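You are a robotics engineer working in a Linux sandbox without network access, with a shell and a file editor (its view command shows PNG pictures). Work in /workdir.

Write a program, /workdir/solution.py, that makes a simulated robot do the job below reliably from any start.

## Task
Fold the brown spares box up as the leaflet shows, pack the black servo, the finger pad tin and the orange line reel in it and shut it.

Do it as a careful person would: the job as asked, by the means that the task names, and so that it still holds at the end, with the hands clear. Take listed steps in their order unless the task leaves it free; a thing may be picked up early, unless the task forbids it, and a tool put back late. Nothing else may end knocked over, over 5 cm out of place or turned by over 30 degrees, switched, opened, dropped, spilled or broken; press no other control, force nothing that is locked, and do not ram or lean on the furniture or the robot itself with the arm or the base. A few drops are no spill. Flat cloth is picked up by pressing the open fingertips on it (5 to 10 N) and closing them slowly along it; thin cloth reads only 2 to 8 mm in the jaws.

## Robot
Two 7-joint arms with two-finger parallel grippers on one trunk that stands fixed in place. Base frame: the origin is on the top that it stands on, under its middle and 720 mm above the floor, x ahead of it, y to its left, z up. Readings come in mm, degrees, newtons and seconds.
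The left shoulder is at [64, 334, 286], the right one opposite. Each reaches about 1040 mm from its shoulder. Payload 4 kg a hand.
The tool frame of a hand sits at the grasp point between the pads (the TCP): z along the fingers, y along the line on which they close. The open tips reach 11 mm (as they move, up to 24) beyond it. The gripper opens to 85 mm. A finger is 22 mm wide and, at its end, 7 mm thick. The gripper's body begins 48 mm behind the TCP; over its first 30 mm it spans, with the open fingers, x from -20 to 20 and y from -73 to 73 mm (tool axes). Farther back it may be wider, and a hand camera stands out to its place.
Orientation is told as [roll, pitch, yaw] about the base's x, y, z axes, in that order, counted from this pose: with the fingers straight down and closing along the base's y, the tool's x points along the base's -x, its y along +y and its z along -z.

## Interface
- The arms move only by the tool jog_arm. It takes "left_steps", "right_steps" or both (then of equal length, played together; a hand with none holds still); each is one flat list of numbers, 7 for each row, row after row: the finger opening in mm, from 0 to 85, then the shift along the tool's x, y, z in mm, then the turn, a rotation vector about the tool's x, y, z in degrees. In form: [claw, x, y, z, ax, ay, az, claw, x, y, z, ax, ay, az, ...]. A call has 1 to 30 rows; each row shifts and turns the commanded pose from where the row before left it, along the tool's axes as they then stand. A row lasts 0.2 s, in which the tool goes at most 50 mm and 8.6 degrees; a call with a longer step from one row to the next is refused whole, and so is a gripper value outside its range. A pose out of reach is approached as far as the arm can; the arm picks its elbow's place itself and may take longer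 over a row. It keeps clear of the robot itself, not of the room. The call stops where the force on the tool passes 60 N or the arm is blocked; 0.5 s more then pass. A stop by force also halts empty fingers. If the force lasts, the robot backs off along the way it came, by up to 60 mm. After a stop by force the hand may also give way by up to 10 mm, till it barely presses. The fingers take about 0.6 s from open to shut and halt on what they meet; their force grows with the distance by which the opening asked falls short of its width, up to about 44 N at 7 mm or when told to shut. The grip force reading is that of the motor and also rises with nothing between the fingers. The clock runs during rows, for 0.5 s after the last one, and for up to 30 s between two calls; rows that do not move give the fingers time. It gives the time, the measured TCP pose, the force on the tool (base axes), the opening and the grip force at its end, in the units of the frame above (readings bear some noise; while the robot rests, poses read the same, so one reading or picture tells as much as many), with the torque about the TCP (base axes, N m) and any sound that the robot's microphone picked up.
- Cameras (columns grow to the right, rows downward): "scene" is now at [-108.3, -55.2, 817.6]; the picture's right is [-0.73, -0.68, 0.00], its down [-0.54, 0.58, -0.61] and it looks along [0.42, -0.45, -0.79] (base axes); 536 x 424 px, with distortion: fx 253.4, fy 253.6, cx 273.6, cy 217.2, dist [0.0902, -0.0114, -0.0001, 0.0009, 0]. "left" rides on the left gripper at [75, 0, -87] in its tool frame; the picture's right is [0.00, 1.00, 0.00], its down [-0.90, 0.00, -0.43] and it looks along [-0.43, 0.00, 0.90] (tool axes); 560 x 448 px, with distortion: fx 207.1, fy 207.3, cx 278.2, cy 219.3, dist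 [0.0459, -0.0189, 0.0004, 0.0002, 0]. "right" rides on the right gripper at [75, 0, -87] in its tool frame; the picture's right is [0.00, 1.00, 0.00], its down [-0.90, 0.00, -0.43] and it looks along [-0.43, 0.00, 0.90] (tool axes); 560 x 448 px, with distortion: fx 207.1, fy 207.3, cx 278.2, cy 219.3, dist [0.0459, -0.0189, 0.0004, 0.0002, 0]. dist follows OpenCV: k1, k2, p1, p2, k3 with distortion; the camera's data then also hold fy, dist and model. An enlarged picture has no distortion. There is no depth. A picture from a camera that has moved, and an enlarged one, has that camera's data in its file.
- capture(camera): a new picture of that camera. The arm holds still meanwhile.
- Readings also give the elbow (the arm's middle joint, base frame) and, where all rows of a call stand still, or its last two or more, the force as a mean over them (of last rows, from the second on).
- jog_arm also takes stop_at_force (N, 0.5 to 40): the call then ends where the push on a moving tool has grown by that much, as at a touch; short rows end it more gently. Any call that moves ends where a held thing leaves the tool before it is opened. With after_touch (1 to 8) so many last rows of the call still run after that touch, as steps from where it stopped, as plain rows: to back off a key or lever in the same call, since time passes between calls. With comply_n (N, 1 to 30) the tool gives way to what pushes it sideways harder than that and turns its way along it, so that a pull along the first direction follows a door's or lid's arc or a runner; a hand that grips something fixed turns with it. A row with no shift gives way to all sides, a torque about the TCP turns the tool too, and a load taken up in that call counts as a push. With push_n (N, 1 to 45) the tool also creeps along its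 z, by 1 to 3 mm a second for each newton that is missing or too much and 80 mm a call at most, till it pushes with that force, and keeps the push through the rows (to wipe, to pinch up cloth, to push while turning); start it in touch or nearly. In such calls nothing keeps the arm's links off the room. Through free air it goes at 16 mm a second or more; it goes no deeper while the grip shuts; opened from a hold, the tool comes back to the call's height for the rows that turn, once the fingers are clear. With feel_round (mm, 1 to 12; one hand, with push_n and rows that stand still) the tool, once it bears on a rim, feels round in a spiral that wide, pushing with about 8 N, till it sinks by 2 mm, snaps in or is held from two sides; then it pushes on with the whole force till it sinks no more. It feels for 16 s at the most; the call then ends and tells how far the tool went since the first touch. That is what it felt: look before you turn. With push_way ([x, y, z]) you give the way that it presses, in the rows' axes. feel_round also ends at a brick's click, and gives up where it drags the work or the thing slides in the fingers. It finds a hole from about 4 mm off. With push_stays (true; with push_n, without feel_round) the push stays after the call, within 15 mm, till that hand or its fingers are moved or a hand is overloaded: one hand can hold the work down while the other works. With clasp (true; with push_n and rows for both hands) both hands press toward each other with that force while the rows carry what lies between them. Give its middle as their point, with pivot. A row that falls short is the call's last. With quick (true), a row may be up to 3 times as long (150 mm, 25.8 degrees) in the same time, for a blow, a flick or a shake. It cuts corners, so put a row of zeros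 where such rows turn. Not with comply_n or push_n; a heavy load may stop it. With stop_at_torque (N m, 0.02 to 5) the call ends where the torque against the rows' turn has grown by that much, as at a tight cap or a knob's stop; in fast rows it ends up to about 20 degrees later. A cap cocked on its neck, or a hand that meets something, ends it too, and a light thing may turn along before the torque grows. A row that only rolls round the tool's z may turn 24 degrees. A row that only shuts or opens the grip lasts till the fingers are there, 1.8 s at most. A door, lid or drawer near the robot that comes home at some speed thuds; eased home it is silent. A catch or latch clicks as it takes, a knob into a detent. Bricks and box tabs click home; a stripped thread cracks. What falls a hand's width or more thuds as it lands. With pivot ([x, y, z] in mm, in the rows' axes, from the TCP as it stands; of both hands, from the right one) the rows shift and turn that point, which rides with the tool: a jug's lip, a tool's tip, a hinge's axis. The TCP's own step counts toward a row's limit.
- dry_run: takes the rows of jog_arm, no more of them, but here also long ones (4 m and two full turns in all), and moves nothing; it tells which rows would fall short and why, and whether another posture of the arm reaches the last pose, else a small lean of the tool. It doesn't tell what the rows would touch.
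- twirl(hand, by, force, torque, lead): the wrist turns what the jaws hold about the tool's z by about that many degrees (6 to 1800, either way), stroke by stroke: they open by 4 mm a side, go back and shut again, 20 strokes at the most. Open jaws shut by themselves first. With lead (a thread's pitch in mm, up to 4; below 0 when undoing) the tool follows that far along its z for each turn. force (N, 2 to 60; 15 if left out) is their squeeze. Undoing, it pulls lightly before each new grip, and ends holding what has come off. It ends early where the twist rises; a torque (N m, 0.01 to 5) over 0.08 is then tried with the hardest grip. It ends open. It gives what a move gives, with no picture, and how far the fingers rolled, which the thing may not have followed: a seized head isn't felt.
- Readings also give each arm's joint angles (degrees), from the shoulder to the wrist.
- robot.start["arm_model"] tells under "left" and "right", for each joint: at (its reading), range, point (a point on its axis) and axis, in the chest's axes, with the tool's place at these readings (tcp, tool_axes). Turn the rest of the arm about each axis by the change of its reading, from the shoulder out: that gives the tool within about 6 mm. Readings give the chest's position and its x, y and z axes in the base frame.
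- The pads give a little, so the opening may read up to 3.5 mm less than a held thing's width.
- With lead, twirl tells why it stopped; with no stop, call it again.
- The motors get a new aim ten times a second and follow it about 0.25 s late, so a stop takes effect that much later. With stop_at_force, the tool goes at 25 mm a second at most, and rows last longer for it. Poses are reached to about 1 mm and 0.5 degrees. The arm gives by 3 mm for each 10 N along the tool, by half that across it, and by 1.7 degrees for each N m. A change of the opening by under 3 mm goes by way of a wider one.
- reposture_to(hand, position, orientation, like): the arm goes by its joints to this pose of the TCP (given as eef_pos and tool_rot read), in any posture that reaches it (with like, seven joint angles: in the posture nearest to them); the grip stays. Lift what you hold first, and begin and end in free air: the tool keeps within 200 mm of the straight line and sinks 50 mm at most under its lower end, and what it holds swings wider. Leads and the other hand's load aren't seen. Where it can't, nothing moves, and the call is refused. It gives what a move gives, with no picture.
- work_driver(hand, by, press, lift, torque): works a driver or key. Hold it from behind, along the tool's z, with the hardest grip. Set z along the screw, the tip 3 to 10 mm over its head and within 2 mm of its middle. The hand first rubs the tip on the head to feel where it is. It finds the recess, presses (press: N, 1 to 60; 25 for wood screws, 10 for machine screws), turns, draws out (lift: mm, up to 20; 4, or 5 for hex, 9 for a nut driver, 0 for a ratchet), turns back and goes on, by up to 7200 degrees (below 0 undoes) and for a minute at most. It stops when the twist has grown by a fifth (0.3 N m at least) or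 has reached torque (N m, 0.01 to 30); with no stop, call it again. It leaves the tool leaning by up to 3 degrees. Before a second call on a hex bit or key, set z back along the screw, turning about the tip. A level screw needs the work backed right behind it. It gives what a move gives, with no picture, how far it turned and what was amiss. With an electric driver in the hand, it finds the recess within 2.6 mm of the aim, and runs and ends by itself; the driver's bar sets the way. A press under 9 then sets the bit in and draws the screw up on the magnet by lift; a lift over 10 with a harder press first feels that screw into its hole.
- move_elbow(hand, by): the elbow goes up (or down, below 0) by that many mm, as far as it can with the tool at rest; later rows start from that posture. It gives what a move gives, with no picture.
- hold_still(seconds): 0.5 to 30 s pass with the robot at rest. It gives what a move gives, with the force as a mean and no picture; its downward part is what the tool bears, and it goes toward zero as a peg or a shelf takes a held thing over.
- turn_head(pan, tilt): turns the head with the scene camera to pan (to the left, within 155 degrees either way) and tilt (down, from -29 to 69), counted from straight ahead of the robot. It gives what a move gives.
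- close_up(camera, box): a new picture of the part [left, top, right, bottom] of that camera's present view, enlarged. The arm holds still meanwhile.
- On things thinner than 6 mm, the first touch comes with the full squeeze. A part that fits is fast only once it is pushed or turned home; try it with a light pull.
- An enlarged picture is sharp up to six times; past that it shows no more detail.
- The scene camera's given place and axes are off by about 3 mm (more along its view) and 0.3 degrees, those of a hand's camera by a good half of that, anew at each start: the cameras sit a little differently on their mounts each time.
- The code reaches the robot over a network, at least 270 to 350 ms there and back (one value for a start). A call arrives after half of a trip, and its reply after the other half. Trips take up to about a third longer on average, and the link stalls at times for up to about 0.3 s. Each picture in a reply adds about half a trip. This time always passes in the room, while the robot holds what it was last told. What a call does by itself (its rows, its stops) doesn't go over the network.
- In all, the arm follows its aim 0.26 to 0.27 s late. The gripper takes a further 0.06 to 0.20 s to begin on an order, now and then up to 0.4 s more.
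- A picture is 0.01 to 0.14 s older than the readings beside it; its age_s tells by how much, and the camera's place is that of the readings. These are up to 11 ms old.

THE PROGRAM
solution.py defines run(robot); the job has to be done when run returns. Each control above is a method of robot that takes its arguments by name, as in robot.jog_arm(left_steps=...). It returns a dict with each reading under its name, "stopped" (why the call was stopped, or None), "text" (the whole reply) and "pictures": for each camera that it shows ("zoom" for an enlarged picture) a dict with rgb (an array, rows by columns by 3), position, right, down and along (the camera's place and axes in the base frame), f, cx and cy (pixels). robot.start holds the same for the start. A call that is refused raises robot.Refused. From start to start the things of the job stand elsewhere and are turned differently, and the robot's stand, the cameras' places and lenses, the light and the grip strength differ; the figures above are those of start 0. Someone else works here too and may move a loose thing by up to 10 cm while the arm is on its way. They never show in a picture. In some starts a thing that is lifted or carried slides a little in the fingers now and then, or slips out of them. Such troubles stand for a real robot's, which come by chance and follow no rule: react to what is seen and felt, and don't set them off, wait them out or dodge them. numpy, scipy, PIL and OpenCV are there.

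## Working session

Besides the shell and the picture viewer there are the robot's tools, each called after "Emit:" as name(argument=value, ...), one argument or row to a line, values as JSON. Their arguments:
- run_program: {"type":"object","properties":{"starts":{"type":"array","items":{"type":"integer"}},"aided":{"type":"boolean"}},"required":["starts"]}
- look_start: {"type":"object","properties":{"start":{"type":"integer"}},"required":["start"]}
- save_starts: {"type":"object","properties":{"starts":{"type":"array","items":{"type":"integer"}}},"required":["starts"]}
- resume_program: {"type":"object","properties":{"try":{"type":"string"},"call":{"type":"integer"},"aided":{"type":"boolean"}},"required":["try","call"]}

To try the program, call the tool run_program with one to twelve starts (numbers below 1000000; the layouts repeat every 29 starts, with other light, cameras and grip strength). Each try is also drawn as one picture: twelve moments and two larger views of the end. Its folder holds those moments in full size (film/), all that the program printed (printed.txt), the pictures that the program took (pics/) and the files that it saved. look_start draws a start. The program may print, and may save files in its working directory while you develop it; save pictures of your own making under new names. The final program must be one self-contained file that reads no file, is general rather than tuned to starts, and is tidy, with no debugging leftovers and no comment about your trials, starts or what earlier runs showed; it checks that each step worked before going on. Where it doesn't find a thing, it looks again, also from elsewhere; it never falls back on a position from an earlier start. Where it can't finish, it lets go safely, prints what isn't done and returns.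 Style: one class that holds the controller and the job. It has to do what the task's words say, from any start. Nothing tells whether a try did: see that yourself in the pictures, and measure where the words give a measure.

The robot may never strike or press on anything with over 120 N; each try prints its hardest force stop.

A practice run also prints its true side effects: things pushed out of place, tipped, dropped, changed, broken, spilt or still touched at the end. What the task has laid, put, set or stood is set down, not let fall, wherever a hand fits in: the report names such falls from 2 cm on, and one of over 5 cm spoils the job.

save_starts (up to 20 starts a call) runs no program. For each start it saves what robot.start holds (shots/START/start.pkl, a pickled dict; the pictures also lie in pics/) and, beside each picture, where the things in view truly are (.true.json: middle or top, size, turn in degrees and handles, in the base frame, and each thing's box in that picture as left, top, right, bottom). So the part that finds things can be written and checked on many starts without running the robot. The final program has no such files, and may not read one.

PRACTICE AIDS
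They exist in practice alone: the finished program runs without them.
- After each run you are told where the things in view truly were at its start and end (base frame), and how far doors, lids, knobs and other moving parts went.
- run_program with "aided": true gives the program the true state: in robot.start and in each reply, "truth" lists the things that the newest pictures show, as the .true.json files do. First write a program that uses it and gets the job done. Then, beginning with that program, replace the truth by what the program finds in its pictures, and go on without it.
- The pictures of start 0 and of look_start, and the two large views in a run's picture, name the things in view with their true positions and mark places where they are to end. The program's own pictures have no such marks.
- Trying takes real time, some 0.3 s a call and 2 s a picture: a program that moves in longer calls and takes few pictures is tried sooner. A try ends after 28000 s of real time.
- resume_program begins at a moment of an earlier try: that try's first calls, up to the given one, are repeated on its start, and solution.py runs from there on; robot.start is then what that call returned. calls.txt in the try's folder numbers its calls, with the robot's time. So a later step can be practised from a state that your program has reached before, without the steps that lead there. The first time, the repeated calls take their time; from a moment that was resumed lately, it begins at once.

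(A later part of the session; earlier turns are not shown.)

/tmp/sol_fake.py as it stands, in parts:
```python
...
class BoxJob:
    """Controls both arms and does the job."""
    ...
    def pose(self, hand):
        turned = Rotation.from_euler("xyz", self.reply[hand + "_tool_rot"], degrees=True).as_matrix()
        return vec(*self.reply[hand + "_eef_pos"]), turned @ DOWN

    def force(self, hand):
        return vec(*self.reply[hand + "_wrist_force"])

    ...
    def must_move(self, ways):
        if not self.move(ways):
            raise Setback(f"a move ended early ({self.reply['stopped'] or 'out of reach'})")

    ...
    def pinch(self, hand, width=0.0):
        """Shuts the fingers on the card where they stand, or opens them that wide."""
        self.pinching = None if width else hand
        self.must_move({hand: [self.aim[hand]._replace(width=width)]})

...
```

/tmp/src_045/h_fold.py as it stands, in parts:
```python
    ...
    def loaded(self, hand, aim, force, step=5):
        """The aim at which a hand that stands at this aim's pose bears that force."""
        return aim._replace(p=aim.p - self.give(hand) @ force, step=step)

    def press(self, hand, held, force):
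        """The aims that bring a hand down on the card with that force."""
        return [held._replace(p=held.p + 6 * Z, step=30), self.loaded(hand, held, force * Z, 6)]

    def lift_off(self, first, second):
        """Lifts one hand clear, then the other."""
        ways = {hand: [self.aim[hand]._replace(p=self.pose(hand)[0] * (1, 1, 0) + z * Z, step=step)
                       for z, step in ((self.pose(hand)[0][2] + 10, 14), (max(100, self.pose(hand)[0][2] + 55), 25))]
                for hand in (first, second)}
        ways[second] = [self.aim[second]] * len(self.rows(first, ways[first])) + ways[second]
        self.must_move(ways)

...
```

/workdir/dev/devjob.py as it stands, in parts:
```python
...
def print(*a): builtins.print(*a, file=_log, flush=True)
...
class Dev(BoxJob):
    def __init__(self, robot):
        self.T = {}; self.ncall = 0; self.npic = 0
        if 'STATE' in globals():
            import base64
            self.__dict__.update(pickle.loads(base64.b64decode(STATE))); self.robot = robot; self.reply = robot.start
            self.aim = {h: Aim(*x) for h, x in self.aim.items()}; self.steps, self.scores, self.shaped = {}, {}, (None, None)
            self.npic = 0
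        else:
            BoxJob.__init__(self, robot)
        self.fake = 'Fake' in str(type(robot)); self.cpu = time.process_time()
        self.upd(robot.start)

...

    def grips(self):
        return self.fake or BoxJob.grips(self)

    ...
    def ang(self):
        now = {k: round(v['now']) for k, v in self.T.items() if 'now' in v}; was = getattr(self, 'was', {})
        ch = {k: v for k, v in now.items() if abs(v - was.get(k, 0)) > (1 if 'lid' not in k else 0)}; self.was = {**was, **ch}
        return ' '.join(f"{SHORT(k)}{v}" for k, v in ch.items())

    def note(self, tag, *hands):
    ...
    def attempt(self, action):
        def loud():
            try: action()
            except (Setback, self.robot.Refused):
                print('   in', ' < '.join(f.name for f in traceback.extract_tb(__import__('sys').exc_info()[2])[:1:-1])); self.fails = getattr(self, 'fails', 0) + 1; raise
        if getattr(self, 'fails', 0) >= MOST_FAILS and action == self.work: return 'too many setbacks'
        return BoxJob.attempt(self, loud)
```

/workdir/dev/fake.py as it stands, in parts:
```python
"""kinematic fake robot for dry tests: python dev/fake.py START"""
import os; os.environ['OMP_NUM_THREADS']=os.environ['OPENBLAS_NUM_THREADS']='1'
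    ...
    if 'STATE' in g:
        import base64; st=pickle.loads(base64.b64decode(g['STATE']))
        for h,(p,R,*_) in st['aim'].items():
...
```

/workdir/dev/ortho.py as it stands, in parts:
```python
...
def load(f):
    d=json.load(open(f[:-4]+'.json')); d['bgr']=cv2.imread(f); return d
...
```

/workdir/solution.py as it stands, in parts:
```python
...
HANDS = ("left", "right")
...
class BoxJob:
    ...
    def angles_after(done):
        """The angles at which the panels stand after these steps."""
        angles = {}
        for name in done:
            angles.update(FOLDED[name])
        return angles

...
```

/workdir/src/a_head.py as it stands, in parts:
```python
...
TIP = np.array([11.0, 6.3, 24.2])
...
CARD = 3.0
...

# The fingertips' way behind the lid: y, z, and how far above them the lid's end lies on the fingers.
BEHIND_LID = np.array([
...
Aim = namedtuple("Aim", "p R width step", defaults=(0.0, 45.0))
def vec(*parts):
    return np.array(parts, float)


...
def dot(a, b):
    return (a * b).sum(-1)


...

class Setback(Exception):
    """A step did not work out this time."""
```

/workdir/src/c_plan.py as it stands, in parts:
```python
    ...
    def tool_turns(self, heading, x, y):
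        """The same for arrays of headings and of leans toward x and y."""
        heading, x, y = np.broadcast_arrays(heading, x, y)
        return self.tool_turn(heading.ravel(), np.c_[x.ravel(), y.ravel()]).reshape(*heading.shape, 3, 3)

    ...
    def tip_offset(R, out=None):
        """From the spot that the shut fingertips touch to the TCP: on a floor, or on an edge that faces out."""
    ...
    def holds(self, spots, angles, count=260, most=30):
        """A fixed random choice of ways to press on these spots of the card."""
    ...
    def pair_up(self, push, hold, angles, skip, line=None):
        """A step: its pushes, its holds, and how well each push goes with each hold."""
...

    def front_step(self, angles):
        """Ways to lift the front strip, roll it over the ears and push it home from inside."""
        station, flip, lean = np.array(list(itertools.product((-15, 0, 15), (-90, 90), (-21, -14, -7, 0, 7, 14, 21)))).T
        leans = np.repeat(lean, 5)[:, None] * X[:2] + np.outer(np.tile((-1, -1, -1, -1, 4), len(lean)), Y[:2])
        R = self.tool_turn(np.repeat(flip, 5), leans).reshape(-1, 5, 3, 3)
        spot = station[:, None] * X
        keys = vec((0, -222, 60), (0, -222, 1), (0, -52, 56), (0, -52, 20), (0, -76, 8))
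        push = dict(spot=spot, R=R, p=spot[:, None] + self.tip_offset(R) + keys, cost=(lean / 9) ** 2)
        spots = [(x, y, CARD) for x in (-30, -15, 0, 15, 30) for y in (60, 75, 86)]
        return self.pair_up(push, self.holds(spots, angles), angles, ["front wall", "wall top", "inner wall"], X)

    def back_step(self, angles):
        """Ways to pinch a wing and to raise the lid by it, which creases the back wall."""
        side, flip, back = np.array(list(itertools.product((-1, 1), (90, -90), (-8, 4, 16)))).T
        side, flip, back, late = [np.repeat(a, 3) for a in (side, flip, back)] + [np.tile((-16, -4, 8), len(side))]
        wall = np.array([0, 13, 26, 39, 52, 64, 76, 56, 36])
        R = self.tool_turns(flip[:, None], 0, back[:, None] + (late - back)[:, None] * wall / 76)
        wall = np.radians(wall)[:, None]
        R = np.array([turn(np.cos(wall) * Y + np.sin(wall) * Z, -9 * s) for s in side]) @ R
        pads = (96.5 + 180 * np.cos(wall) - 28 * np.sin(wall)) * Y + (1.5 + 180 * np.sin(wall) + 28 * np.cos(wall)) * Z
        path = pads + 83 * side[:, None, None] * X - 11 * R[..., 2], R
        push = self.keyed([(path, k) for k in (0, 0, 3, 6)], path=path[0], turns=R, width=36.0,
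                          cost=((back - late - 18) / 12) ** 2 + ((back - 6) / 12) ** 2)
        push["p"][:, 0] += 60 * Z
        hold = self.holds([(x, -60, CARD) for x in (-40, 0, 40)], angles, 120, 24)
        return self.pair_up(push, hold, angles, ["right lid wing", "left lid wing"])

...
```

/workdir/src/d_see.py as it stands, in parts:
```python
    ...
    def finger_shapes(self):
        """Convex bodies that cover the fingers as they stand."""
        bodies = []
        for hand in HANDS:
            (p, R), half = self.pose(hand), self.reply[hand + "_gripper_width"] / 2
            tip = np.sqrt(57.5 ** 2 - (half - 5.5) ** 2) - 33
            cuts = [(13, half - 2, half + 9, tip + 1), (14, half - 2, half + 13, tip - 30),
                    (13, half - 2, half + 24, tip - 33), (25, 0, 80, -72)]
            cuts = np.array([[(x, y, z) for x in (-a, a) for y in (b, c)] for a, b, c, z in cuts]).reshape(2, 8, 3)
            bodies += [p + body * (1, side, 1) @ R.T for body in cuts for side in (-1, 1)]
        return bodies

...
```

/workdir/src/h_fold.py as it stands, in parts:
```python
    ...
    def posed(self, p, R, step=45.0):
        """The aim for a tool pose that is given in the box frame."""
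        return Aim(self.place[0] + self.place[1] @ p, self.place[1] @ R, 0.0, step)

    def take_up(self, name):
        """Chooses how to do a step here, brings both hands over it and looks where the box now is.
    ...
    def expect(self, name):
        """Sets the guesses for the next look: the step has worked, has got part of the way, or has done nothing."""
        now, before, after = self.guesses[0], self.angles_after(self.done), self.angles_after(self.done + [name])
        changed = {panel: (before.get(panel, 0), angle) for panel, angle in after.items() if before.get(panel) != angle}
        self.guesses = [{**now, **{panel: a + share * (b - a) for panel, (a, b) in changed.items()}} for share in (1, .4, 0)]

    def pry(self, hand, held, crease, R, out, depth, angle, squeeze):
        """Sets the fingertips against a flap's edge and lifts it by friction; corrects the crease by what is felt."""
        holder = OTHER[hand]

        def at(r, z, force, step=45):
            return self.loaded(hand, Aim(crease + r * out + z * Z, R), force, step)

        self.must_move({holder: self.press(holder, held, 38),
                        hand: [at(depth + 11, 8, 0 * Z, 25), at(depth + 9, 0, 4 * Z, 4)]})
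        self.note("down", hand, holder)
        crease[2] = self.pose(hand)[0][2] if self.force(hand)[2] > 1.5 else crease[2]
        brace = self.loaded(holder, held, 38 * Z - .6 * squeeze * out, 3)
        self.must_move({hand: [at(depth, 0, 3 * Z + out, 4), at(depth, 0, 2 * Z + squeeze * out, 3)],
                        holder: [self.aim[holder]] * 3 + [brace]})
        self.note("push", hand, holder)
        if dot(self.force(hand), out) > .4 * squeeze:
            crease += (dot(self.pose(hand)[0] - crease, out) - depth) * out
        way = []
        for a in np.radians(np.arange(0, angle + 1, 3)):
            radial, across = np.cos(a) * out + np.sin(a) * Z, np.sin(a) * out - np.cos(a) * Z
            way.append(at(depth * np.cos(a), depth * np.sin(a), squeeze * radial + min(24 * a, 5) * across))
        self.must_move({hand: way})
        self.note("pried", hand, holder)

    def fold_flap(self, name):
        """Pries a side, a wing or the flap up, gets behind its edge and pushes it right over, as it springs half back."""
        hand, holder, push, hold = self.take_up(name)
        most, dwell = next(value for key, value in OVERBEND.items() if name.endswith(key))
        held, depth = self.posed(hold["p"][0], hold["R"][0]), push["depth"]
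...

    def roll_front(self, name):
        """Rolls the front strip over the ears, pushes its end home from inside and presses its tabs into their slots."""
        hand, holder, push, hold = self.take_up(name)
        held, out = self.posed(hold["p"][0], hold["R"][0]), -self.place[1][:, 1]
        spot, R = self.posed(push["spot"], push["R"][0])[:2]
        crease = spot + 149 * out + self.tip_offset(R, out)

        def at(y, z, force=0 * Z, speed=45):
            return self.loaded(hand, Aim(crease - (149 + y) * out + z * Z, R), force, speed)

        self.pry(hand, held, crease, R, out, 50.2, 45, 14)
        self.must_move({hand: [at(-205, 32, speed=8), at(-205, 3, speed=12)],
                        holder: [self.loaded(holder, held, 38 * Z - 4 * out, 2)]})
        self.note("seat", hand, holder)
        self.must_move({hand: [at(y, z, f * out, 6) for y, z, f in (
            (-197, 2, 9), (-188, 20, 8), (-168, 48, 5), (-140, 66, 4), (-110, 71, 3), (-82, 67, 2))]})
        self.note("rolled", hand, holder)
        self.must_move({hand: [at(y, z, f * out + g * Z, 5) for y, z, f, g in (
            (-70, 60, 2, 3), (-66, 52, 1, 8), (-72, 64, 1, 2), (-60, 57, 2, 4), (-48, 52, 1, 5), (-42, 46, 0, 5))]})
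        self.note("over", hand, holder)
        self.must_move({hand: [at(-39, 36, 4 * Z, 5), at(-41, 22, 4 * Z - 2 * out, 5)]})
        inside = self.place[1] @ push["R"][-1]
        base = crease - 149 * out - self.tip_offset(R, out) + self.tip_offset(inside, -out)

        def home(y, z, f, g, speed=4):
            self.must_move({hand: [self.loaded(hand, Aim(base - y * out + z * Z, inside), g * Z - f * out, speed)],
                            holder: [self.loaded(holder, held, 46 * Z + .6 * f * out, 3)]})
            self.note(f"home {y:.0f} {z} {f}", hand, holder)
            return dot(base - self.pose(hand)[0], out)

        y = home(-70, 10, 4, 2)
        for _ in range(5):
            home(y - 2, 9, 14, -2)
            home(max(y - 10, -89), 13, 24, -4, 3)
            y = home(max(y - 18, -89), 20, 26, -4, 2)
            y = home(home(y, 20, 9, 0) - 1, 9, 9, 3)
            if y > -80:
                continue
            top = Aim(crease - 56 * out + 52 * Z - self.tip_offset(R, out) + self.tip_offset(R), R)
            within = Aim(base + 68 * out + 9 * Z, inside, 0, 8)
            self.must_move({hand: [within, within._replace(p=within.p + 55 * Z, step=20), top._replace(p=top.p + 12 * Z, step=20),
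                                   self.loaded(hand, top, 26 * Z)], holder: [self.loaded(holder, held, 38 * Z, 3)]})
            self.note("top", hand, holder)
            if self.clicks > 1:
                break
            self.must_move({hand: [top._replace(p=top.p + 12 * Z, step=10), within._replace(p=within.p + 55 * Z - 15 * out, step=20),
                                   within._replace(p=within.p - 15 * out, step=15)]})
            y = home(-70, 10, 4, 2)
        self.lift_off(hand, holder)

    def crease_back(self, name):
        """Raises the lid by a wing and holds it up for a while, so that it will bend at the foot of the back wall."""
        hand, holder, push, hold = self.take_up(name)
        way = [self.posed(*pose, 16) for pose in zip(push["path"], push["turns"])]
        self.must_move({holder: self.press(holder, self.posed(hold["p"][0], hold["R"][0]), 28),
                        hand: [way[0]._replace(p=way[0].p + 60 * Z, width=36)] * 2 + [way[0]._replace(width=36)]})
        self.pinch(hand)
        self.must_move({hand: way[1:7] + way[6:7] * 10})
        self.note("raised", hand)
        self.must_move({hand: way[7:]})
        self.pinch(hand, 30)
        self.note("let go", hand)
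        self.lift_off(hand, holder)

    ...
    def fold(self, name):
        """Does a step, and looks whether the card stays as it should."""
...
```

View /tmp/a.png

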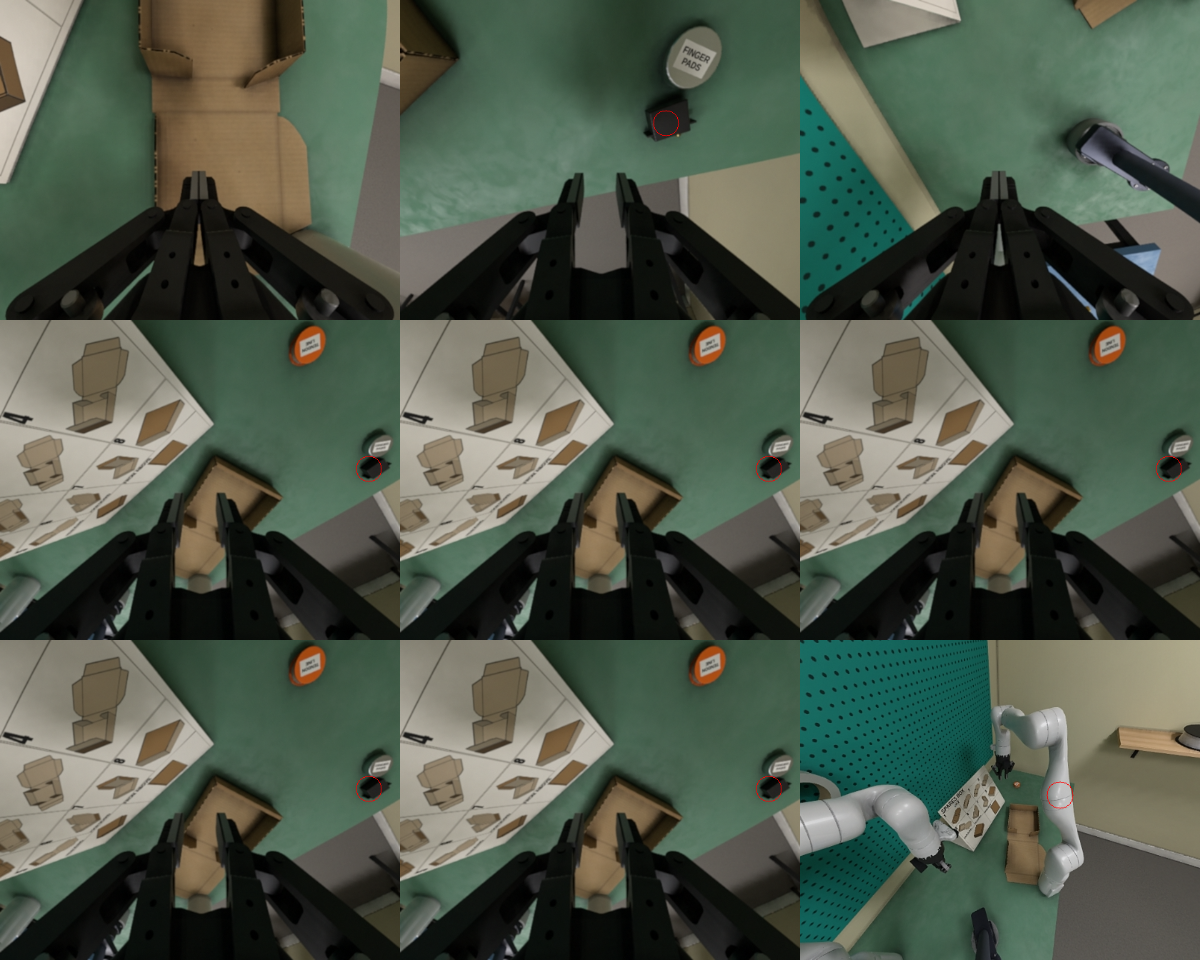

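```bash
cd /workdir
cp -r src /tmp/src_047; python - <<'P'
def sub(f,a,b,n=1):
    s=open(f).read(); assert s.count(a)>=1,(f,a); open(f,'w').write(s.replace(a,b) if n==0 else s.replace(a,b,n))
def between(f,a,b,new):
    s=open(f).read(); i=s.index(a); j=s.index(b,i); open(f,'w').write(s[:i]+new+s[j:])
between('src/c_plan.py','    def front_step','    def back_step','''    def front_step(self, angles):
        """Ways to lift the front strip, to roll it over the ears and to pinch it together."""
        station, flip, lean = np.array(list(itertools.product((-15, 0, 15), (0, 180), (-21, -14, -7, 0, 7, 14, 21)))).T
        R, spot = self.tool_turns(flip, lean, -1), station[:, None] * X
        keys = vec((0, -217, 60), (0, -217, 1), (0, -120, 60), (0, -100, 4))
        push = dict(spot=spot, R=R, p=(spot + self.tip_offset(R))[:, None] + keys, width=ROLL_WIDTH, cost=(lean / 9) ** 2)
        spots = [(x, y, CARD) for x in (-30, -15, 0, 15, 30) for y in (60, 75, 86)]
        return self.pair_up(push, self.holds(spots, angles), angles, ["front wall", "wall top", "inner wall"], X)

''')
between('src/h_fold.py','    def roll_front','    def crease_back','''    def roll_front(self, name):
        """Rolls the front strip over the ears with one finger, pinches it together and drags its tabs down into their slots."""
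        hand, holder, push, hold = self.take_up(name)
        held, out = self.posed(hold["p"][0], hold["R"][0]), -self.place[1][:, 1]
        spot, R = self.posed(push["spot"], push["R"][0])[:2]
        crease = spot + 149 * out + self.tip_offset(R, out)

        def at(y, z, width=0.0, outward=0.0, up=0.0, speed=6):
            """The aim that has the front of the leading fingertip there."""
            p = crease - (149 + y - width / 2) * out + z * Z + (TIP[2] - finger_reach(width)) * R[:, 2]
            return self.loaded(hand, Aim(p, R, width), outward * out + up * Z, speed)

        if self.angles.get(name, 0) < 25:
            self.pry(hand, held, crease, R, out, 50.2, PRY, 14)
            self.must_move({hand: [at(-205, 32, speed=8), at(-205, 3, speed=12)],
                            holder: [self.loaded(holder, held, 34 * Z - 4 * out, 2)]})
            self.note("seat", hand, holder)
            self.must_move({hand: [at(*mark) for mark in ROLL_UP]})
        else:
            self.must_move({holder: self.press(holder, held, 34), hand: [at(-150, 60, speed=20)]})
            self.must_move({hand: [at(*mark) for mark in ROLL_AGAIN]})
        self.note("rolled", hand, holder)
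        self.must_move({hand: [at(*mark) for mark in ROLL_DOWN[:3]]})
        self.note("over", hand, holder)
        self.must_move({hand: [at(*mark) for mark in ROLL_DOWN[3:]]})
        self.note("inside", hand, holder)
        for _ in range(4):
            self.pinching = hand
            self.must_move({hand: [at(-80, 11)] * 3})
            self.note("pinch", hand, holder)
            self.must_move({hand: [at(-87, 11, speed=3)]})
            self.note("pinch", hand, holder)
            if self.reply[hand + "_gripper_width"] < 13:
                self.must_move({hand: [at(-87, 5, up=36, speed=3)]})
                self.note("drag", hand, holder)
            width = self.reply[hand + "_gripper_width"] + 8
            self.pinch(hand, width)
            if self.clicks > 1:
                break
            self.must_move({hand: [at(-92 + width, 11, width, speed=12)]})
            self.note("again", hand, holder)
        self.pinch(hand, 30)
        self.lift_off(hand, holder)

''')
sub('src/a_head.py','''# The fingertips' way behind''','''# The leading fingertip's way in rolling the front strip: y, z, the opening, and the push that it meets outward and upward.
ROLL_WIDTH = 70.0
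ROLL_UP = ((-197, 5, 0, 9), (-188, 25, 0, 8), (-168, 51, 0, 5), (-154, 60, 14, 5), (-140, 66, 28, 4), (-125, 69, 42, 4),
           (-110, 71, 56, 3), (-96, 69, 70, 3), (-82, 66, 70, 2, 2))
ROLL_AGAIN = ((-140, 56, 28), (-125, 55, 42), (-110, 55, 56, 2, 2), (-96, 56, 70, 2, 3), (-82, 57, 70, 1, 4))
ROLL_DOWN = ((-74, 60, 70, 2, 4), (-65, 53, 70, 1, 5), (-58, 46, 70, 0, 5), (-55, 36, 70, 0, 4), (-56, 22, 70, -2, 4),
             (-59, 11, 70, -2, 2), (-60, 11, 56, -2), (-61, 11, 42, -2), (-62, 11, 30))
PRY = 45

# The fingertips' way behind''')
sub('src/a_head.py','''class Setback''','''def finger_reach(width):
    """How far the fingertips reach beyond the TCP at that opening."""
    return np.sqrt(57.5 ** 2 - (width / 2 - 5.5) ** 2) - 33


class Setback''')
sub('src/d_see.py','tip = np.sqrt(57.5 ** 2 - (half - 5.5) ** 2) - 33','tip = finger_reach(2 * half)')
sub('src/h_fold.py','for share in (1, .4, 0)]','for share in (1, .52, 0)]')
between('src/h_fold.py','''        self.must_move({holder: self.press(holder, held, 38),
                        hand: [at(depth + 11''','''        way = []
        for a in np.radians(np.arange(0, angle''','''        self.must_move({holder: self.press(holder, held, 38),
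                        hand: [at(depth + 11, 8, 0 * Z, 25), at(depth + 9, 0, 6 * Z, 4)]})
        for _ in range(3):
            if self.force(hand)[2] > 3:
                break
            crease[2] -= 2
            self.must_move({hand: [at(depth + 9, 0, 6 * Z, 4)]})
        self.note("down", hand, holder)
        level = self.pose(hand)[0][2] - crease[2]
        brace = self.loaded(holder, held, 38 * Z - .6 * squeeze * out, 3)
        for _ in range(3):
            self.must_move({hand: [at(depth, 0, 5 * Z + out, 4), at(depth, 0, 4 * Z + squeeze * out, 3)],
                            holder: [self.aim[holder]] * 3 + [brace]})
            self.note("push", hand, holder)
            crease += (dot(self.pose(hand)[0] - crease, out) - depth) * out
            if dot(self.force(hand), out) > .55 * squeeze:
                break
        else:
            raise Setback("the card's edge was not felt")
        crease[2] += level
''')
P
grep -n "done left back ear\|done left front ear\|STEP FW" runs/047_start15/log.txt runs/047_start3/log.txt runs/047_start0/log.txt| cut -c1-90
```

```text
runs/047_start15/log.txt:69:130 306   . done left front ear: | LS84 
runs/047_start15/log.txt:88:166 412   . done left back ear: | LS85 
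runs/047_start15/log.txt:90:170 424 STEP FW 27 right at [   0. -222.] -90 [0, -1] hold [-7
runs/047_start15/log.txt:140:229 580 STEP FW 25 right at [   0. -222.] -90 [0, -1] hold [-
runs/047_start15/log.txt:153:246 641 STEP FW 25 right at [   0. -222.] -90 [0, -1] hold [-
runs/047_start3/log.txt:75:141 367   . done left front ear: | LS83 
runs/047_start3/log.txt:81:154 404   . done left back ear: | LS84 
runs/047_start3/log.txt:83:159 416 STEP FW 25 right at [ -12. -222.] -90 [7, -1] hold [-7.
runs/047_start3/log.txt:104:192 522 STEP FW 16 right at [ -15. -222.] 90 [0, -1] hold [-3.
runs/047_start0/log.txt:46:77 239   . done left front ear: | LS84 
runs/047_start0/log.txt:73:134 373   . done left back ear: | LS84 
runs/047_start0/log.txt:75:138 386 STEP FW 28 right at [ -12. -222.] -90 [7, -1] hold [-7.
runs/047_start0/log.txt:125:197 545 STEP FW 28 right at [ -12. -222.] -90 [7, -1] hold [-7
runs/047_start0/log.txt:173:254 694 STEP FW 28 right at [ -12. -222.] -90 [7, -1] hold [-7
```

```bash
cd /workdir; python - <<'P'
def sub(f,a,b,n=1):
    s=open(f).read(); assert s.count(a)>=1,(f,a); open(f,'w').write(s.replace(a,b) if n==0 else s.replace(a,b,n))
sub('src/h_fold.py','''                self.note("drag", hand, holder)
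''','''                self.note("drag", hand, holder)
                self.must_move({hand: [self.loaded(hand, Aim(*self.pose(hand)), 4 * Z, 10)]})
''')
sub('dev/devjob.py','''            self.__dict__.update(pickle.loads(base64.b64decode(STATE)))''','''            sts = [pickle.loads(base64.b64decode(s)) for s in STATE]
            self.which = which = int(np.argmin([sum(np.linalg.norm(s['aim'][h][0] - robot.start[h + '_eef_pos']) for h in HANDS) for s in sts]))
            self.__dict__.update(sts[which]); self.which = which; self.fails = 0''')
sub('dev/fake.py','b64decode(g[\'STATE\'])','b64decode(g[\'STATE\'][0])')
P
cat > dev/mk.sh <<'E'
#!/bin/bash
# mk.sh eN [run call]... : build experiment (with the states saved after those calls of those runs)
cd /workdir; cat src/*.py dev/devjob.py dev/$1.py > solution.py; shift
if [ -n "$1" ]; then python - "$@" >> solution.py <<'P'
import sys,glob,pickle,base64
out=[]
for run,call in zip(sys.argv[1::2],sys.argv[2::2]):
    f=open(sorted(glob.glob(f'/workdir/runs/{run}*'),key=len)[0]+'/states.pkl','rb')
    while 1:
        n,s=pickle.load(f)
        if n==int(call): break
    out.append(base64.b64encode(pickle.dumps(s)))
print('STATE =',repr(out))
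P
fi
python -m py_compile solution.py
E
cat > dev/e22.py <<'E'
MOST_FAILS = 4


def run(robot):
    global PRY
    j = Dev(robot)
    PRY = (42, 54, 45)[j.which]
    j.done.append('left back ear'); j.done = list(dict.fromkeys(j.done)); j.guesses = [j.angles_after(j.done)]
    try:
        for _ in range(2):
            if not j.attempt(lambda: j.fold('front wall')): break
            j.attempt(j.let_go)
    except Exception:
        print(traceback.format_exc())
    print('END', j.reply['time'], j.done[-1:], j.ang())
E
bash dev/mk.sh e22 047_start15 166 047_start3 154; python dev/fake.py "[15]"; cat /tmp/fake15/log.txt | cut -c1-200; sed -n 165,168p runs/047_start15/calls.txt | cut -c1-100
```

```text
== 15 170 15 STEP FW 31 right at [ -18. -217.] 0 [-7, -1] hold [-11.  90.] 179 [10, 10]
   in pry < roll_front < fold
177 26   . setback: the card's edge was not felt: | RFE0 RS0 LFE0 RBE0 LS0 | box [ 48. 306.] 8.6  
180 32 STEP FW 31 right at [ -18. -217.] 0 [-7, -1] hold [-11.  90.] 179 [10, 10]
END 55.10000000000001 ['front wall'] 
165 412.8 s capture
166 413.4 s capture
167 421.4 s jog_arm
168 423.6 s jog_arm
```

```bash
cd /workdir; python - <<'P'
s=open('dev/devjob.py').read()
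s=s.replace('''    def grips(self):''','''    def pry(self, *a):
        if not self.fake: BoxJob.pry(self, *a)

    def grips(self):''',1); open('dev/devjob.py','w').write(s)
P
bash dev/mk.sh e22 047_start15 166 047_start3 154; python dev/fake.py "[15]"; cat /tmp/fake15/log.txt | cut -c1-200
```

```text
== 15 170 15 STEP FW 31 right at [ -18. -217.] 0 [-7, -1] hold [-11.  90.] 179 [10, 10]
END 48.6 ['front wall'] RFE0 RS0 LFE0 RBE0 LS0
```

Emit:
resume_program(
  try="047_start15",
  call=166,
  aided=true,
)

```text
start 15: the program ran to its end; ended at 599 s after 76 calls; force stops 0; side effects: none; picture: runs/048_start15/film.png
truly, at the start (base frame, mm): brown spares box middle [242.0, -196.0, 2.0], turned 78.0 degrees; black servo middle [244.0, -458.0, 10.0], turned -44.0 degrees; brown spares box inside top [240.0, -196.0, 3.0], turned 78.0 degrees; finger pad tin middle [419.0, -571.0, 10.0], turned 59.0 degrees; orange line reel middle [443.0, -476.0, 10.0], turned 94.0 degrees; leaflet middle [425.0, 27.0, 133.0], turned -45.0 degrees; brown spares box right front ear middle [386.0, -108.0, 2.0], turned to -0.0 degrees (shut 90.0, open 0.0); brown spares box right side middle [266.0, -82.0, 2.0], turned to 0.0 degrees (shut 90.0, open 0.0); brown spares box inner wall middle [415.0, -233.0, 2.0], turned to 0.0 degrees (shut 90.0, open 0.0); brown spares box wall top middle [388.0, -227.0, 2.0], turned to -0.0 degrees (shut 90.0, open 0.0); brown spares box left front ear middle [337.0, -335.0, 2.0], turned to -0.0 degrees (shut 90.0, open 0.0); brown spares box front wall middle [360.0, -221.0, 2.0], turned to -0.0 degrees (shut 90.0, open 0.0); brown spares box right back ear middle [148.0, -57.0, 2.0], turned to 0.0 degrees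 (shut 90.0, open 0.0); brown spares box left side middle [218.0, -310.0, 2.0], turned to 0.0 degrees (shut 90.0, open 0.0); brown spares box back wall middle [123.0, -171.0, 2.0], turned to -0.0 degrees (shut 90.0, open 0.0); brown spares box right lid wing middle [29.0, -42.0, 2.0], turned to 0.0 degrees (shut 90.0, open 0.0)
truly, at the end (base frame, mm): brown spares box middle [521.0, -359.0, 2.0], turned 82.0 degrees; black servo middle [457.0, -668.0, 10.0], turned -32.0 degrees; brown spares box inside top [519.0, -359.0, 3.0], turned 82.0 degrees; finger pad tin middle [372.0, -610.0, 10.0], turned 58.0 degrees; orange line reel middle [582.0, -670.0, 10.0], turned 95.0 degrees; brown spares box inner wall middle [636.0, -376.0, 69.0], turned to 8.7 degrees (shut 90.0, open 0.0); brown spares box left back ear middle [415.0, -411.0, 29.0], turned to 82.2 degrees (shut 90.0, open 0.0); brown spares box wall top middle [646.0, -378.0, 43.0], turned to 52.4 degrees (shut 90.0, open 0.0); brown spares box right back ear middle [435.0, -280.0, 28.0], turned to 82.8 degrees (shut 90.0, open 0.0); brown spares box back wall middle [401.0, -341.0, 2.0], turned to 0.2 degrees (shut 90.0, open 0.0); brown spares box front wall middle [632.0, -376.0, 21.0], turned to 51.6 degrees (shut 90.0, open 0.0); brown spares box left front ear middle [606.0, -438.0, 29.0], turned to 84.3 degrees (shut 90.0, open 0.0); brown spares box right front ear middle [626.0, -310.0, 28.0], turned to 84.1 degrees (shut 90.0, open 0.0); brown spares box left side middle [507.0, -452.0, 26.0], turned to 84.0 degrees (shut 90.0, open 0.0); brown spares box right side middle [535.0, -267.0, 26.0], turned to 85.9 degrees (shut 90.0, open 0.0); brown spares box lid middle [286.0, -324.0, 2.0],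 turned to -0.3 degrees (shut 90.0, open 0.0)
truly, parts that move: brown spares box right front ear turns from 90 (shut) to 0 (open) degrees: -0 at the start, -74.8 to 148.5 on the way, 84.1 at the end; brown spares box right side turns from 90 (shut) to 0 (open) degrees: 0 at the start, 0 to 160 on the way, 85.9 at the end; brown spares box inner wall turns from 90 (shut) to 0 (open) degrees: 0 at the start, 0 to 21.7 on the way, 8.7 at the end; brown spares box wall top turns from 90 (shut) to 0 (open) degrees: -0 at the start, -0 to 92.8 on the way, 52.4 at the end; brown spares box left front ear turns from 90 (shut) to 0 (open) degrees: -0 at the start, -76.2 to 149.8 on the way, 84.3 at the end; brown spares box front wall turns from 90 (shut) to 0 (open) degrees: -0 at the start, -0.1 to 90.6 on the way, 51.6 at the end; brown spares box right back ear turns from 90 (shut) to 0 (open) degrees: 0 at the start, -70.2 to 147.5 on the way, 82.8 at the end; brown spares box left side turns from 90 (shut) to 0 (open) degrees: 0 at the start, 0 to 160.6 on the way, 84 at the end
```

```bash
cd /workdir; cat $(ls -d runs/* | tail -1)/log.txt | cut -c1-190
```

```text
172 426   box [ 435.6 -348.9   81.6] moved 47.3 err [-1.  -0.8] -0.4 
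176 432   box [ 435.6 -347.9   81.4] moved 1.1 err [-0.2 -0.7] -0.6 
176 432 STEP FW 18 right at [ -18. -217.] 0 [-7, -1] hold [-7. 90.] -134 [18, 9]
177 437   . down: r tip[ -14.5 -215.6    1. ] e[ 1 -2  5] F[ 2 -1  4] l tip[-14.4  87.7   5.9] e[-6 -3 31] F[ 7  6 29] | RFE81 LS74 LBE82 
178 439   . push: r tip[ -14.2 -204.1    0.7] e[ 0 -6  7] F[-1 -6  5] l tip[-14.6  87.5   5.9] e[-10   1  30] F[ 2  7 27] |  
179 441   . push: r tip[ -14.  -203.7    0.8] e[ 0 -8  7] F[  1 -11   5] l tip[-14.7  87.5   5.9] e[-11   1  30] F[ 3  8 27] |  
180 445   . pried: r tip[ -14.8 -190.8   33.2] e[ 0 -9  7] F[  1 -12   3] l tip[-14.8  87.6   5.9] e[-11   1  30] F[ 2  8 27] | IW20 WT21 
181 447   . seat: r tip[ -16.3 -210.9    4.4] e[-1 -2  0] F[ 0  0 -1] l tip[-14.8  87.5   6. ] e[-9 -2 31] F[ 1  3 26] | IW5 WT6 
182 454   . rolled: r tip[ -14.9 -119.4   65.2] e[0 0 0] F[ 0  0 -1] w69.9/0.0 l tip[-14.8  87.6   6. ] e[-9 -1 31] F[ 1  4 27] | WT9 
183 456   . over: r tip[-15.2 -97.2  44.5] e[ 0 -1  1] F[1 0 0] w69.9/0.1 l tip[-14.8  87.5   6. ] e[-9 -2 31] F[ 1  4 26] |  
184 460   . inside: r tip[-14.  -82.7  13.5] e[ 1 -2  1] F[0 0 0] w30.6/0.1 l tip[-14.9  87.4   6. ] e[-10  -2  31] F[ 0  3 27] |  
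185 461   . pinch: r tip[-14.9 -84.6  11.7] e[ 0 -1  0] F[0 0 0] l tip[-14.9  87.4   6. ] e[-10  -2  31] F[ 1  4 25] |  
186 463   . pinch: r tip[-15.  -91.7  12. ] e[ 0 -1  0] F[0 0 0] l tip[-14.9  87.4   6. ] e[-10  -2  31] F[ 1  3 26] |  
187 466   . drag: r tip[-14.1 -89.5   3.3] e[ 2 -7 20] F[ 1  3 29] l tip[-14.9  87.2   6. ] e[-10  -2  31] F[ 1  3 25] |  
190 470   . again: r tip[-14.1 -93.7  13.6] e[ 1 -2  2] F[1 0 0] w8.0/0.0 l tip[-14.9  87.2   6. ] e[-10  -2  31] F[ 1  4 26] |  
191 472   . pinch: r tip[-13.9 -85.3  12.8] e[ 1 -1  1] F[ 0 -1  0] l tip[-14.8  87.    6.1] e[-9 -2 31] F[ 0  4 26] |  
192 474   . pinch: r tip[-14.1 -92.1  13.5] e[ 1 -1  1] F[0 0 1] l tip[-14.8  87.    6.1] e[-9 -2 31] F[ 1  4 26] |  
193 476   . drag: r tip[-14.8 -90.4   3.2] e[ 1 -8 20] F[ 0  4 29] l tip[-14.8  86.8   6.1] e[-9 -2 31] F[ 1  3 26] |  
196 481   . again: r tip[-13.9 -92.8  12.3] e[ 1 -1  0] F[1 0 0] w7.8/0.1 l tip[-14.8  86.8   6.1] e[-9 -2 31] F[ 1  3 25] |  
197 482   . pinch: r tip[-14.5 -86.4  12.7] e[ 0 -2  1] F[0 0 0] l tip[-14.8  86.7   6.1] e[-9 -2 31] F[ 1  3 25] |  
198 484   . pinch: r tip[-13.4 -92.6  12.5] e[ 2 -2  0] F[ 1 -1  0] l tip[-14.8  86.7   6.1] e[-9 -2 31] F[ 0  4 27] |  
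199 487   . drag: r tip[-14.4 -89.7   3.3] e[ 1 -7 20] F[ 0  5 30] l tip[-14.8  86.6   6.1] e[-9 -2 31] F[ 1  3 25] |  
202 491   . again: r tip[-14.2 -94.   13.2] e[ 1 -2  1] F[-1  0  0] w8.0/0.1 l tip[-14.7  86.5   6.1] e[-9 -2 31] F[ 0  4 26] |  
203 493   . pinch: r tip[-13.7 -85.9  13.3] e[ 1 -2  1] F[0 0 0] l tip[-14.7  86.5   6.1] e[-9 -2 31] F[ 1  3 26] |  
204 494   . pinch: r tip[-13.6 -91.6  12.9] e[1 0 1] F[-1 -1  0] l tip[-14.8  86.5   6.1] e[-10  -3  31] F[ 0  3 27] |  
205 497   . drag: r tip[-14.4 -90.1   3.4] e[ 1 -7 20] F[-1  1 27] l tip[-14.9  86.4   6.1] e[-10  -3  31] F[ 0  4 25] |  
208 501   . again: r tip[-14.5 -93.3  13.6] e[ 1 -1  2] F[0 1 0] w8.0/0.1 l tip[-14.8  86.4   6.1] e[-10  -3  31] F[ 0  3 26] |  
212 505   box [ 435.6 -347.4   81.2] moved 0.9 err [-1.1 -0.7] -0.8 
212 505   . done front wall: |  
   in fold
212 505   . setback: the front wall did not stay folded: |  
216 518   box [ 434.6 -345.9   81.3] moved 1.8 err [0.5 0.5] -0.7 WT1/9
216 518 STEP FW 20 right at [ -15. -217.] 0 [0, -1] hold [-7. 88.] -46 [18, 4]
217 524   . down: r tip[ -14.8 -216.3   -0.5] e[ 0 -3  4] F[ 2 -1  3] l tip[-14.6  87.5   4. ] e[-6 -3 30] F[ 5  6 28] |  
218 526   . push: r tip[ -15.4 -210.3    3.4] e[ -1 -12  11] F[  0 -17   5] l tip[-14.7  87.5   4.1] e[-11   2  29] F[ 0  8 26] | IW8 WT11 
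219 530   . pried: r tip[ -15.6 -193.3   29.8] e[-1 -5  5] F[-1 -5  3] l tip[-14.7  87.5   4.1] e[-11   2  29] F[ 0  9 26] | IW22 WT30 FW2 
220 532   . seat: r tip[ -14.3 -216.5    6. ] e[ 1 -1  3] F[-1  0 -1] l tip[-14.7  87.5   4.1] e[-9 -1 30] F[ 1  4 26] | IW8 WT12 FW0 
221 538   . rolled: r tip[ -14.7 -127.6   65.9] e[ 0 -2  2] F[-1 -1  2] w70.9/0.0 l tip[-14.7  87.4   4.1] e[-9 -1 30] F[ 1  5 25] | RFE84 IW21 WT66 FW58 
222 540   . over: r tip[ -14.5 -105.3   46.8] e[ 1 -3  4] F[-1 -2  4] w73.3/1.2 l tip[-14.7  87.4   4.1] e[-9 -1 30] F[ 0  6 25] | RS83 WT80 LFE92 LS79 
223 545   . inside: r tip[-13.7 -93.3  21. ] e[ 1 -6  9] F[ 0 -4  9] w42.6/6.2 l tip[-14.7  87.3   4.1] e[-9 -1 30] F[ 1  4 26] | RFE99 RS89 IW14 WT88 LFE106 FW80 LS89 
224 546   . pinch: r tip[-13.4 -94.5  20.7] e[ 1 -4  9] F[ 0 -1 11] l tip[-14.7  87.3   4.1] e[-9 -1 30] F[ 0  5 25] | WT90 
225 548   . pinch: r tip[-13.2 -97.2  20.1] e[2 0 8] F[ 1  8 14] l tip[-14.7  87.3   4.1] e[-9 -1 30] F[ 0  5 24] | RFE89 IW18 LFE89 FW76 
227 556   . again: r tip[-13.  -80.9  15.9] e[ 2 -2  4] F[-1 -3  4] w53.1/0.6 l tip[-14.7  87.1   4.1] e[-9 -1 30] F[ 0  4 25] | RFE94 IW13 WT84 LFE94 FW91 
228 558   . pinch: r tip[-13.2 -90.3  15.3] e[2 0 3] F[-1  2  5] l tip[-14.8  87.    4.1] e[-9 -1 30] F[ 0  4 25] | RFE89 IW19 WT88 LFE89 FW84 
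229 560   . pinch: r tip[-13.  -92.7  15.2] e[2 5 3] F[0 9 7] l tip[-14.6  85.3   4.1] e[-9 -3 30] F[-1  2 24] |  
231 567   . again: r tip[-13.2 -81.7  15.9] e[ 2 -4  4] F[ 1 -3  4] w55.0/0.1 l tip[-14.6  85.2   4.1] e[-9 -3 30] F[-1  3 24] | RFE94 IW14 WT85 LFE94 FW91 
232 569   . pinch: r tip[-13.4 -92.1  15.9] e[ 2 -2  4] F[-1  1  4] l tip[-14.6  85.2   4.1] e[-9 -3 30] F[-1  3 24] | RFE89 IW16 WT91 LFE89 FW86 
233 571   . pinch: r tip[-13.5 -96.3  16.2] e[2 1 5] F[0 6 7] l tip[-14.5  85.1   4.1] e[-9 -3 30] F[-1  2 24] | WT93 
235 578   . again: r tip[-13.7 -84.7  15.6] e[ 1 -4  4] F[ 1 -2  4] w48.4/0.8 l tip[-14.5  85.    4.1] e[-9 -3 30] F[-1  2 24] | IW12 WT86 FW90 
236 580   . pinch: r tip[-14.  -92.7  15.7] e[ 1 -2  4] F[1 1 4] l tip[-14.5  85.    4.1] e[-9 -3 30] F[-1  2 24] | IW15 WT92 FW87 
237 581   . pinch: r tip[-13.8 -95.7  16.1] e[1 2 5] F[-1  5  6] l tip[-14.5  85.    4.1] e[-9 -3 30] F[-1  2 23] |  
239 589   . again: r tip[-13.5 -84.8  16.2] e[ 2 -4  5] F[ 1 -3  4] w48.6/0.6 l tip[-14.5  84.9   4.1] e[-9 -3 30] F[-1  2 24] | RFE92 IW12 WT85 LFE92 FW91 
241 STOP jog_arm stopped in row 6 (right hand): the held thing left the tool; the commanded pose is now the measured one
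   in must_move < lift_off < roll_front < fold
241 596   . setback: a move ended early (stopped in row 6 (right hand): the held thing left the tool; the commanded pose is now the measured one): | RFE87 RS86 WT78 LFE86 FW70 LS85 
END 598.8 ['left back ear'] RFE84 IW9 WT52 LFE84 FW52
```

```bash
cd /workdir; for s in 1 9 3 10 15; do awk '/STEP FW/{c++} c==1' runs/047_start$s/log.txt | grep -E "push:|pried:|seat:" | head -3 | sed -E 's/^[0-9]+ [0-9]+ +//; s/ e\[[^]]*\]//g' | cut -c1-150; done; python - <<'P'
import pickle,numpy as np
np.set_printoptions(precision=0,suppress=True)
f=open('/workdir/runs/048_start15/calls.pkl','rb')
for i in range(6):
    n,a,b,r=pickle.load(f); print(n,{k:len(v)//7 if isinstance(v,list) else v for k,v in a.items()},[np.array(r[h+k]) for h in('left','right') for k in ('_eef_pos','_wrist_force')],r.get('heard'))
P
python dev/sheet.py 2>&1 | tail -1; cat dev/sheet.py
```

```text
. push: r tip[  -1.7 -208.6   -0.3] F[  0 -14   0] l tip[-0.7 85.4  4.3] F[ 0  9 35] |  
. pried: r tip[  -2.2 -185.4   32.1] F[-1 -4  2] l tip[-0.8 85.5  4.3] F[ 1  9 36] | IW40 WT17 FW3 
. seat: r tip[  -2.8 -213.9    3.9] F[0 0 0] l tip[-0.8 85.4  4.4] F[ 1  4 34] | IW17 WT4 FW0 
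. push: r tip[ -14.5 -209.3    0.5] F[  2 -10   1] l tip[-15.9  89.    4.2] F[ 0 10 28] |  
. pried: r tip[ -14.1 -190.6   36.9] F[ 1 -7  4] l tip[-15.9  89.    4.2] F[ 0 10 28] | WT19 IW35 
. seat: r tip[ -14.7 -213.2    4.1] F[0 0 0] l tip[-15.8  88.9   4.2] F[ 0  5 27] | WT5 IW14 
. push: r tip[ -15.4 -209.     0. ] F[  0 -11   2] l tip[-12.7  86.3   3.9] F[ 0 11 33] |  
. pried: r tip[ -15.5 -193.5   37. ] F[  0 -12   7] l tip[-12.7  86.3   3.9] F[-1 11 34] | IW32 WT16 
. seat: r tip[ -17.7 -214.6    3.4] F[-1  0  0] l tip[-12.8  86.2   3.8] F[-1  7 35] | IW12 WT3 
. push: r tip[  -2.1 -212.    -0.1] F[  0 -14   1] l tip[ 0.1 87.8  4.6] F[ 1  8 31] |  
. pried: r tip[  -2.1 -197.3   36.7] F[  0 -12   8] l tip[ 0.1 87.8  4.6] F[ 1  9 30] | WT19 IW28 
. seat: r tip[  -1.2 -218.4    3.1] F[0 1 0] l tip[-0.  87.6  4.5] F[ 4  7 30] | WT5 IW10 
. push: r tip[   0.  -210.    -0.4] F[ 0 -9  4] l tip[-14.6  85.3   4.3] F[ 1  7 30] |  
. pried: r tip[   0.2 -196.4   35.6] F[  1 -13   8] l tip[-14.6  85.4   4.3] F[ 2  7 30] | IW29 WT17 
. seat: r tip[   0.1 -215.5    3.7] F[0 0 1] l tip[-14.6  85.4   4.3] F[ 0  3 29] | IW10 WT4 
jog_arm {'right_steps': 12} [array([ 554., -313.,  105.]), array([-0.,  1., -0.]), array([ 580., -477.,  100.]), array([ 0.,  1., -1.])] None
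jog_arm {'right_steps': 13} [array([ 554., -313.,  105.]), array([-0., -0., -0.]), array([ 709., -442.,   86.]), array([ 0.,  0., -0.])] None
jog_arm {'left_steps': 12} [array([ 488., -324.,   99.]), array([2., 0., 0.]), array([ 709., -442.,   86.]), array([-0.,  1., -0.])] None
jog_arm {'left_steps': 12} [array([ 423., -328.,   93.]), array([-0., -1.,  1.]), array([ 709., -442.,   86.]), array([ 0., -1., -0.])] None
jog_arm {'right_steps': 2} [array([ 423., -328.,   93.]), array([0., 0., 0.]), array([ 732., -411.,   86.]), array([ 1., -0., -0.])] None
jog_arm {'left_steps': 8} [array([ 429., -357.,   94.]), array([-0., -0.,  0.]), array([ 732., -411.,   85.]), array([0., 0., 1.])] None
runs/048_start15 9
import cv2,glob,numpy as np,sys
run=sorted(glob.glob('runs/*'))[-1] if len(sys.argv)<2 or sys.argv[1]=='-' else glob.glob(f'runs/{sys.argv[1]}*')[0]
f=[x for x in sorted(glob.glob(run+'/pics/*.png')) if '/000_' not in x]
if len(sys.argv)>2: f=eval('f['+sys.argv[2]+']')
n=int(sys.argv[3]) if len(sys.argv)>3 else (3 if len(f)<=9 else 4)
w,h=(536,424) if n<=3 else (1800//n,int(1800//n*.79))
ims=[]
for x in f:
    im=cv2.resize(cv2.imread(x),(w,h),interpolation=cv2.INTER_AREA); cv2.putText(im,x.split('/')[-1][:-4],(4,16),0,.5,(0,255,255)); ims.append(im)
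while len(ims)%n: ims.append(np.zeros_like(ims[0]))
cv2.imwrite('/tmp/a.png',np.vstack([np.hstack(ims[i:i+n]) for i in range(0,len(ims),n)])); print(run,len(f))
```

```bash
cd /workdir; for s in 0 22 10 15 1 3 9 21; do echo "== $s"; awk '/   box/{ if ($0 ~ /moved/) { split($0,a,"moved "); m=a[2]+0; if (m>14 && prev !~ /SLIDE/ && prev2 !~ /SLIDE/) print prev "\n" $0 } } {prev2=prev; prev=$0}' runs/047_start$s/log.txt | cut -c1-130; done; echo; grep -h "   box" runs/047*/log.txt | python -c "
import sys,re,numpy as np
E=[]
for l in sys.stdin:
    m=re.search(r'err \[\s*(\S+)\s+(\S+?)\s*\] (\S+)',l)
    if m: E.append([float(x) for x in m.groups()])
E=np.array(E); n=np.hypot(E[:,0],E[:,1]); print(len(E),np.percentile(n,[50,90,97,100]),np.percentile(abs(E[:,2]),[50,90,97,100]))"
```

```text
== 0
== 22
== 10
== 15
== 1
59 153   box [198.   28.   15.9] moved 2.7 err [-2.7 -1.1] -0.1 
63 160   box [229.5 -45.5  16.1] moved 34.7 err [-0.5 -0.1] 0.1 
135 344   . nudged: l tip[-100.2   70.6   29.7] e[ 0 -2  0] F[-1  0 -1] r tip[46.1 -2.6  5.5] e[ 4 -1  9] F[ 4 -3 22] | LS85 LBE70
139 347   box [244.5 -79.5  20. ] moved 17.6 err [-0.3 -0.4] -1.0 LBE86/70
== 3
== 9
136 344   . nudged: r tip[-98.9 -70.9  31.3] e[3 1 1] F[-1  0  0] l tip[ 1.1 76.8  2.4] e[ 3  4 10] F[ 4  7 26] | LFE80 LS85 | box
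140 349   box [255.8 138.4  11.2] moved 17.1 err [ 0.9 -0.2] 0.2 
== 21

228 [ 1.8234165   3.41452719  5.8533318  12.91394595] [0.3   0.8   1.019 1.4  ]
```

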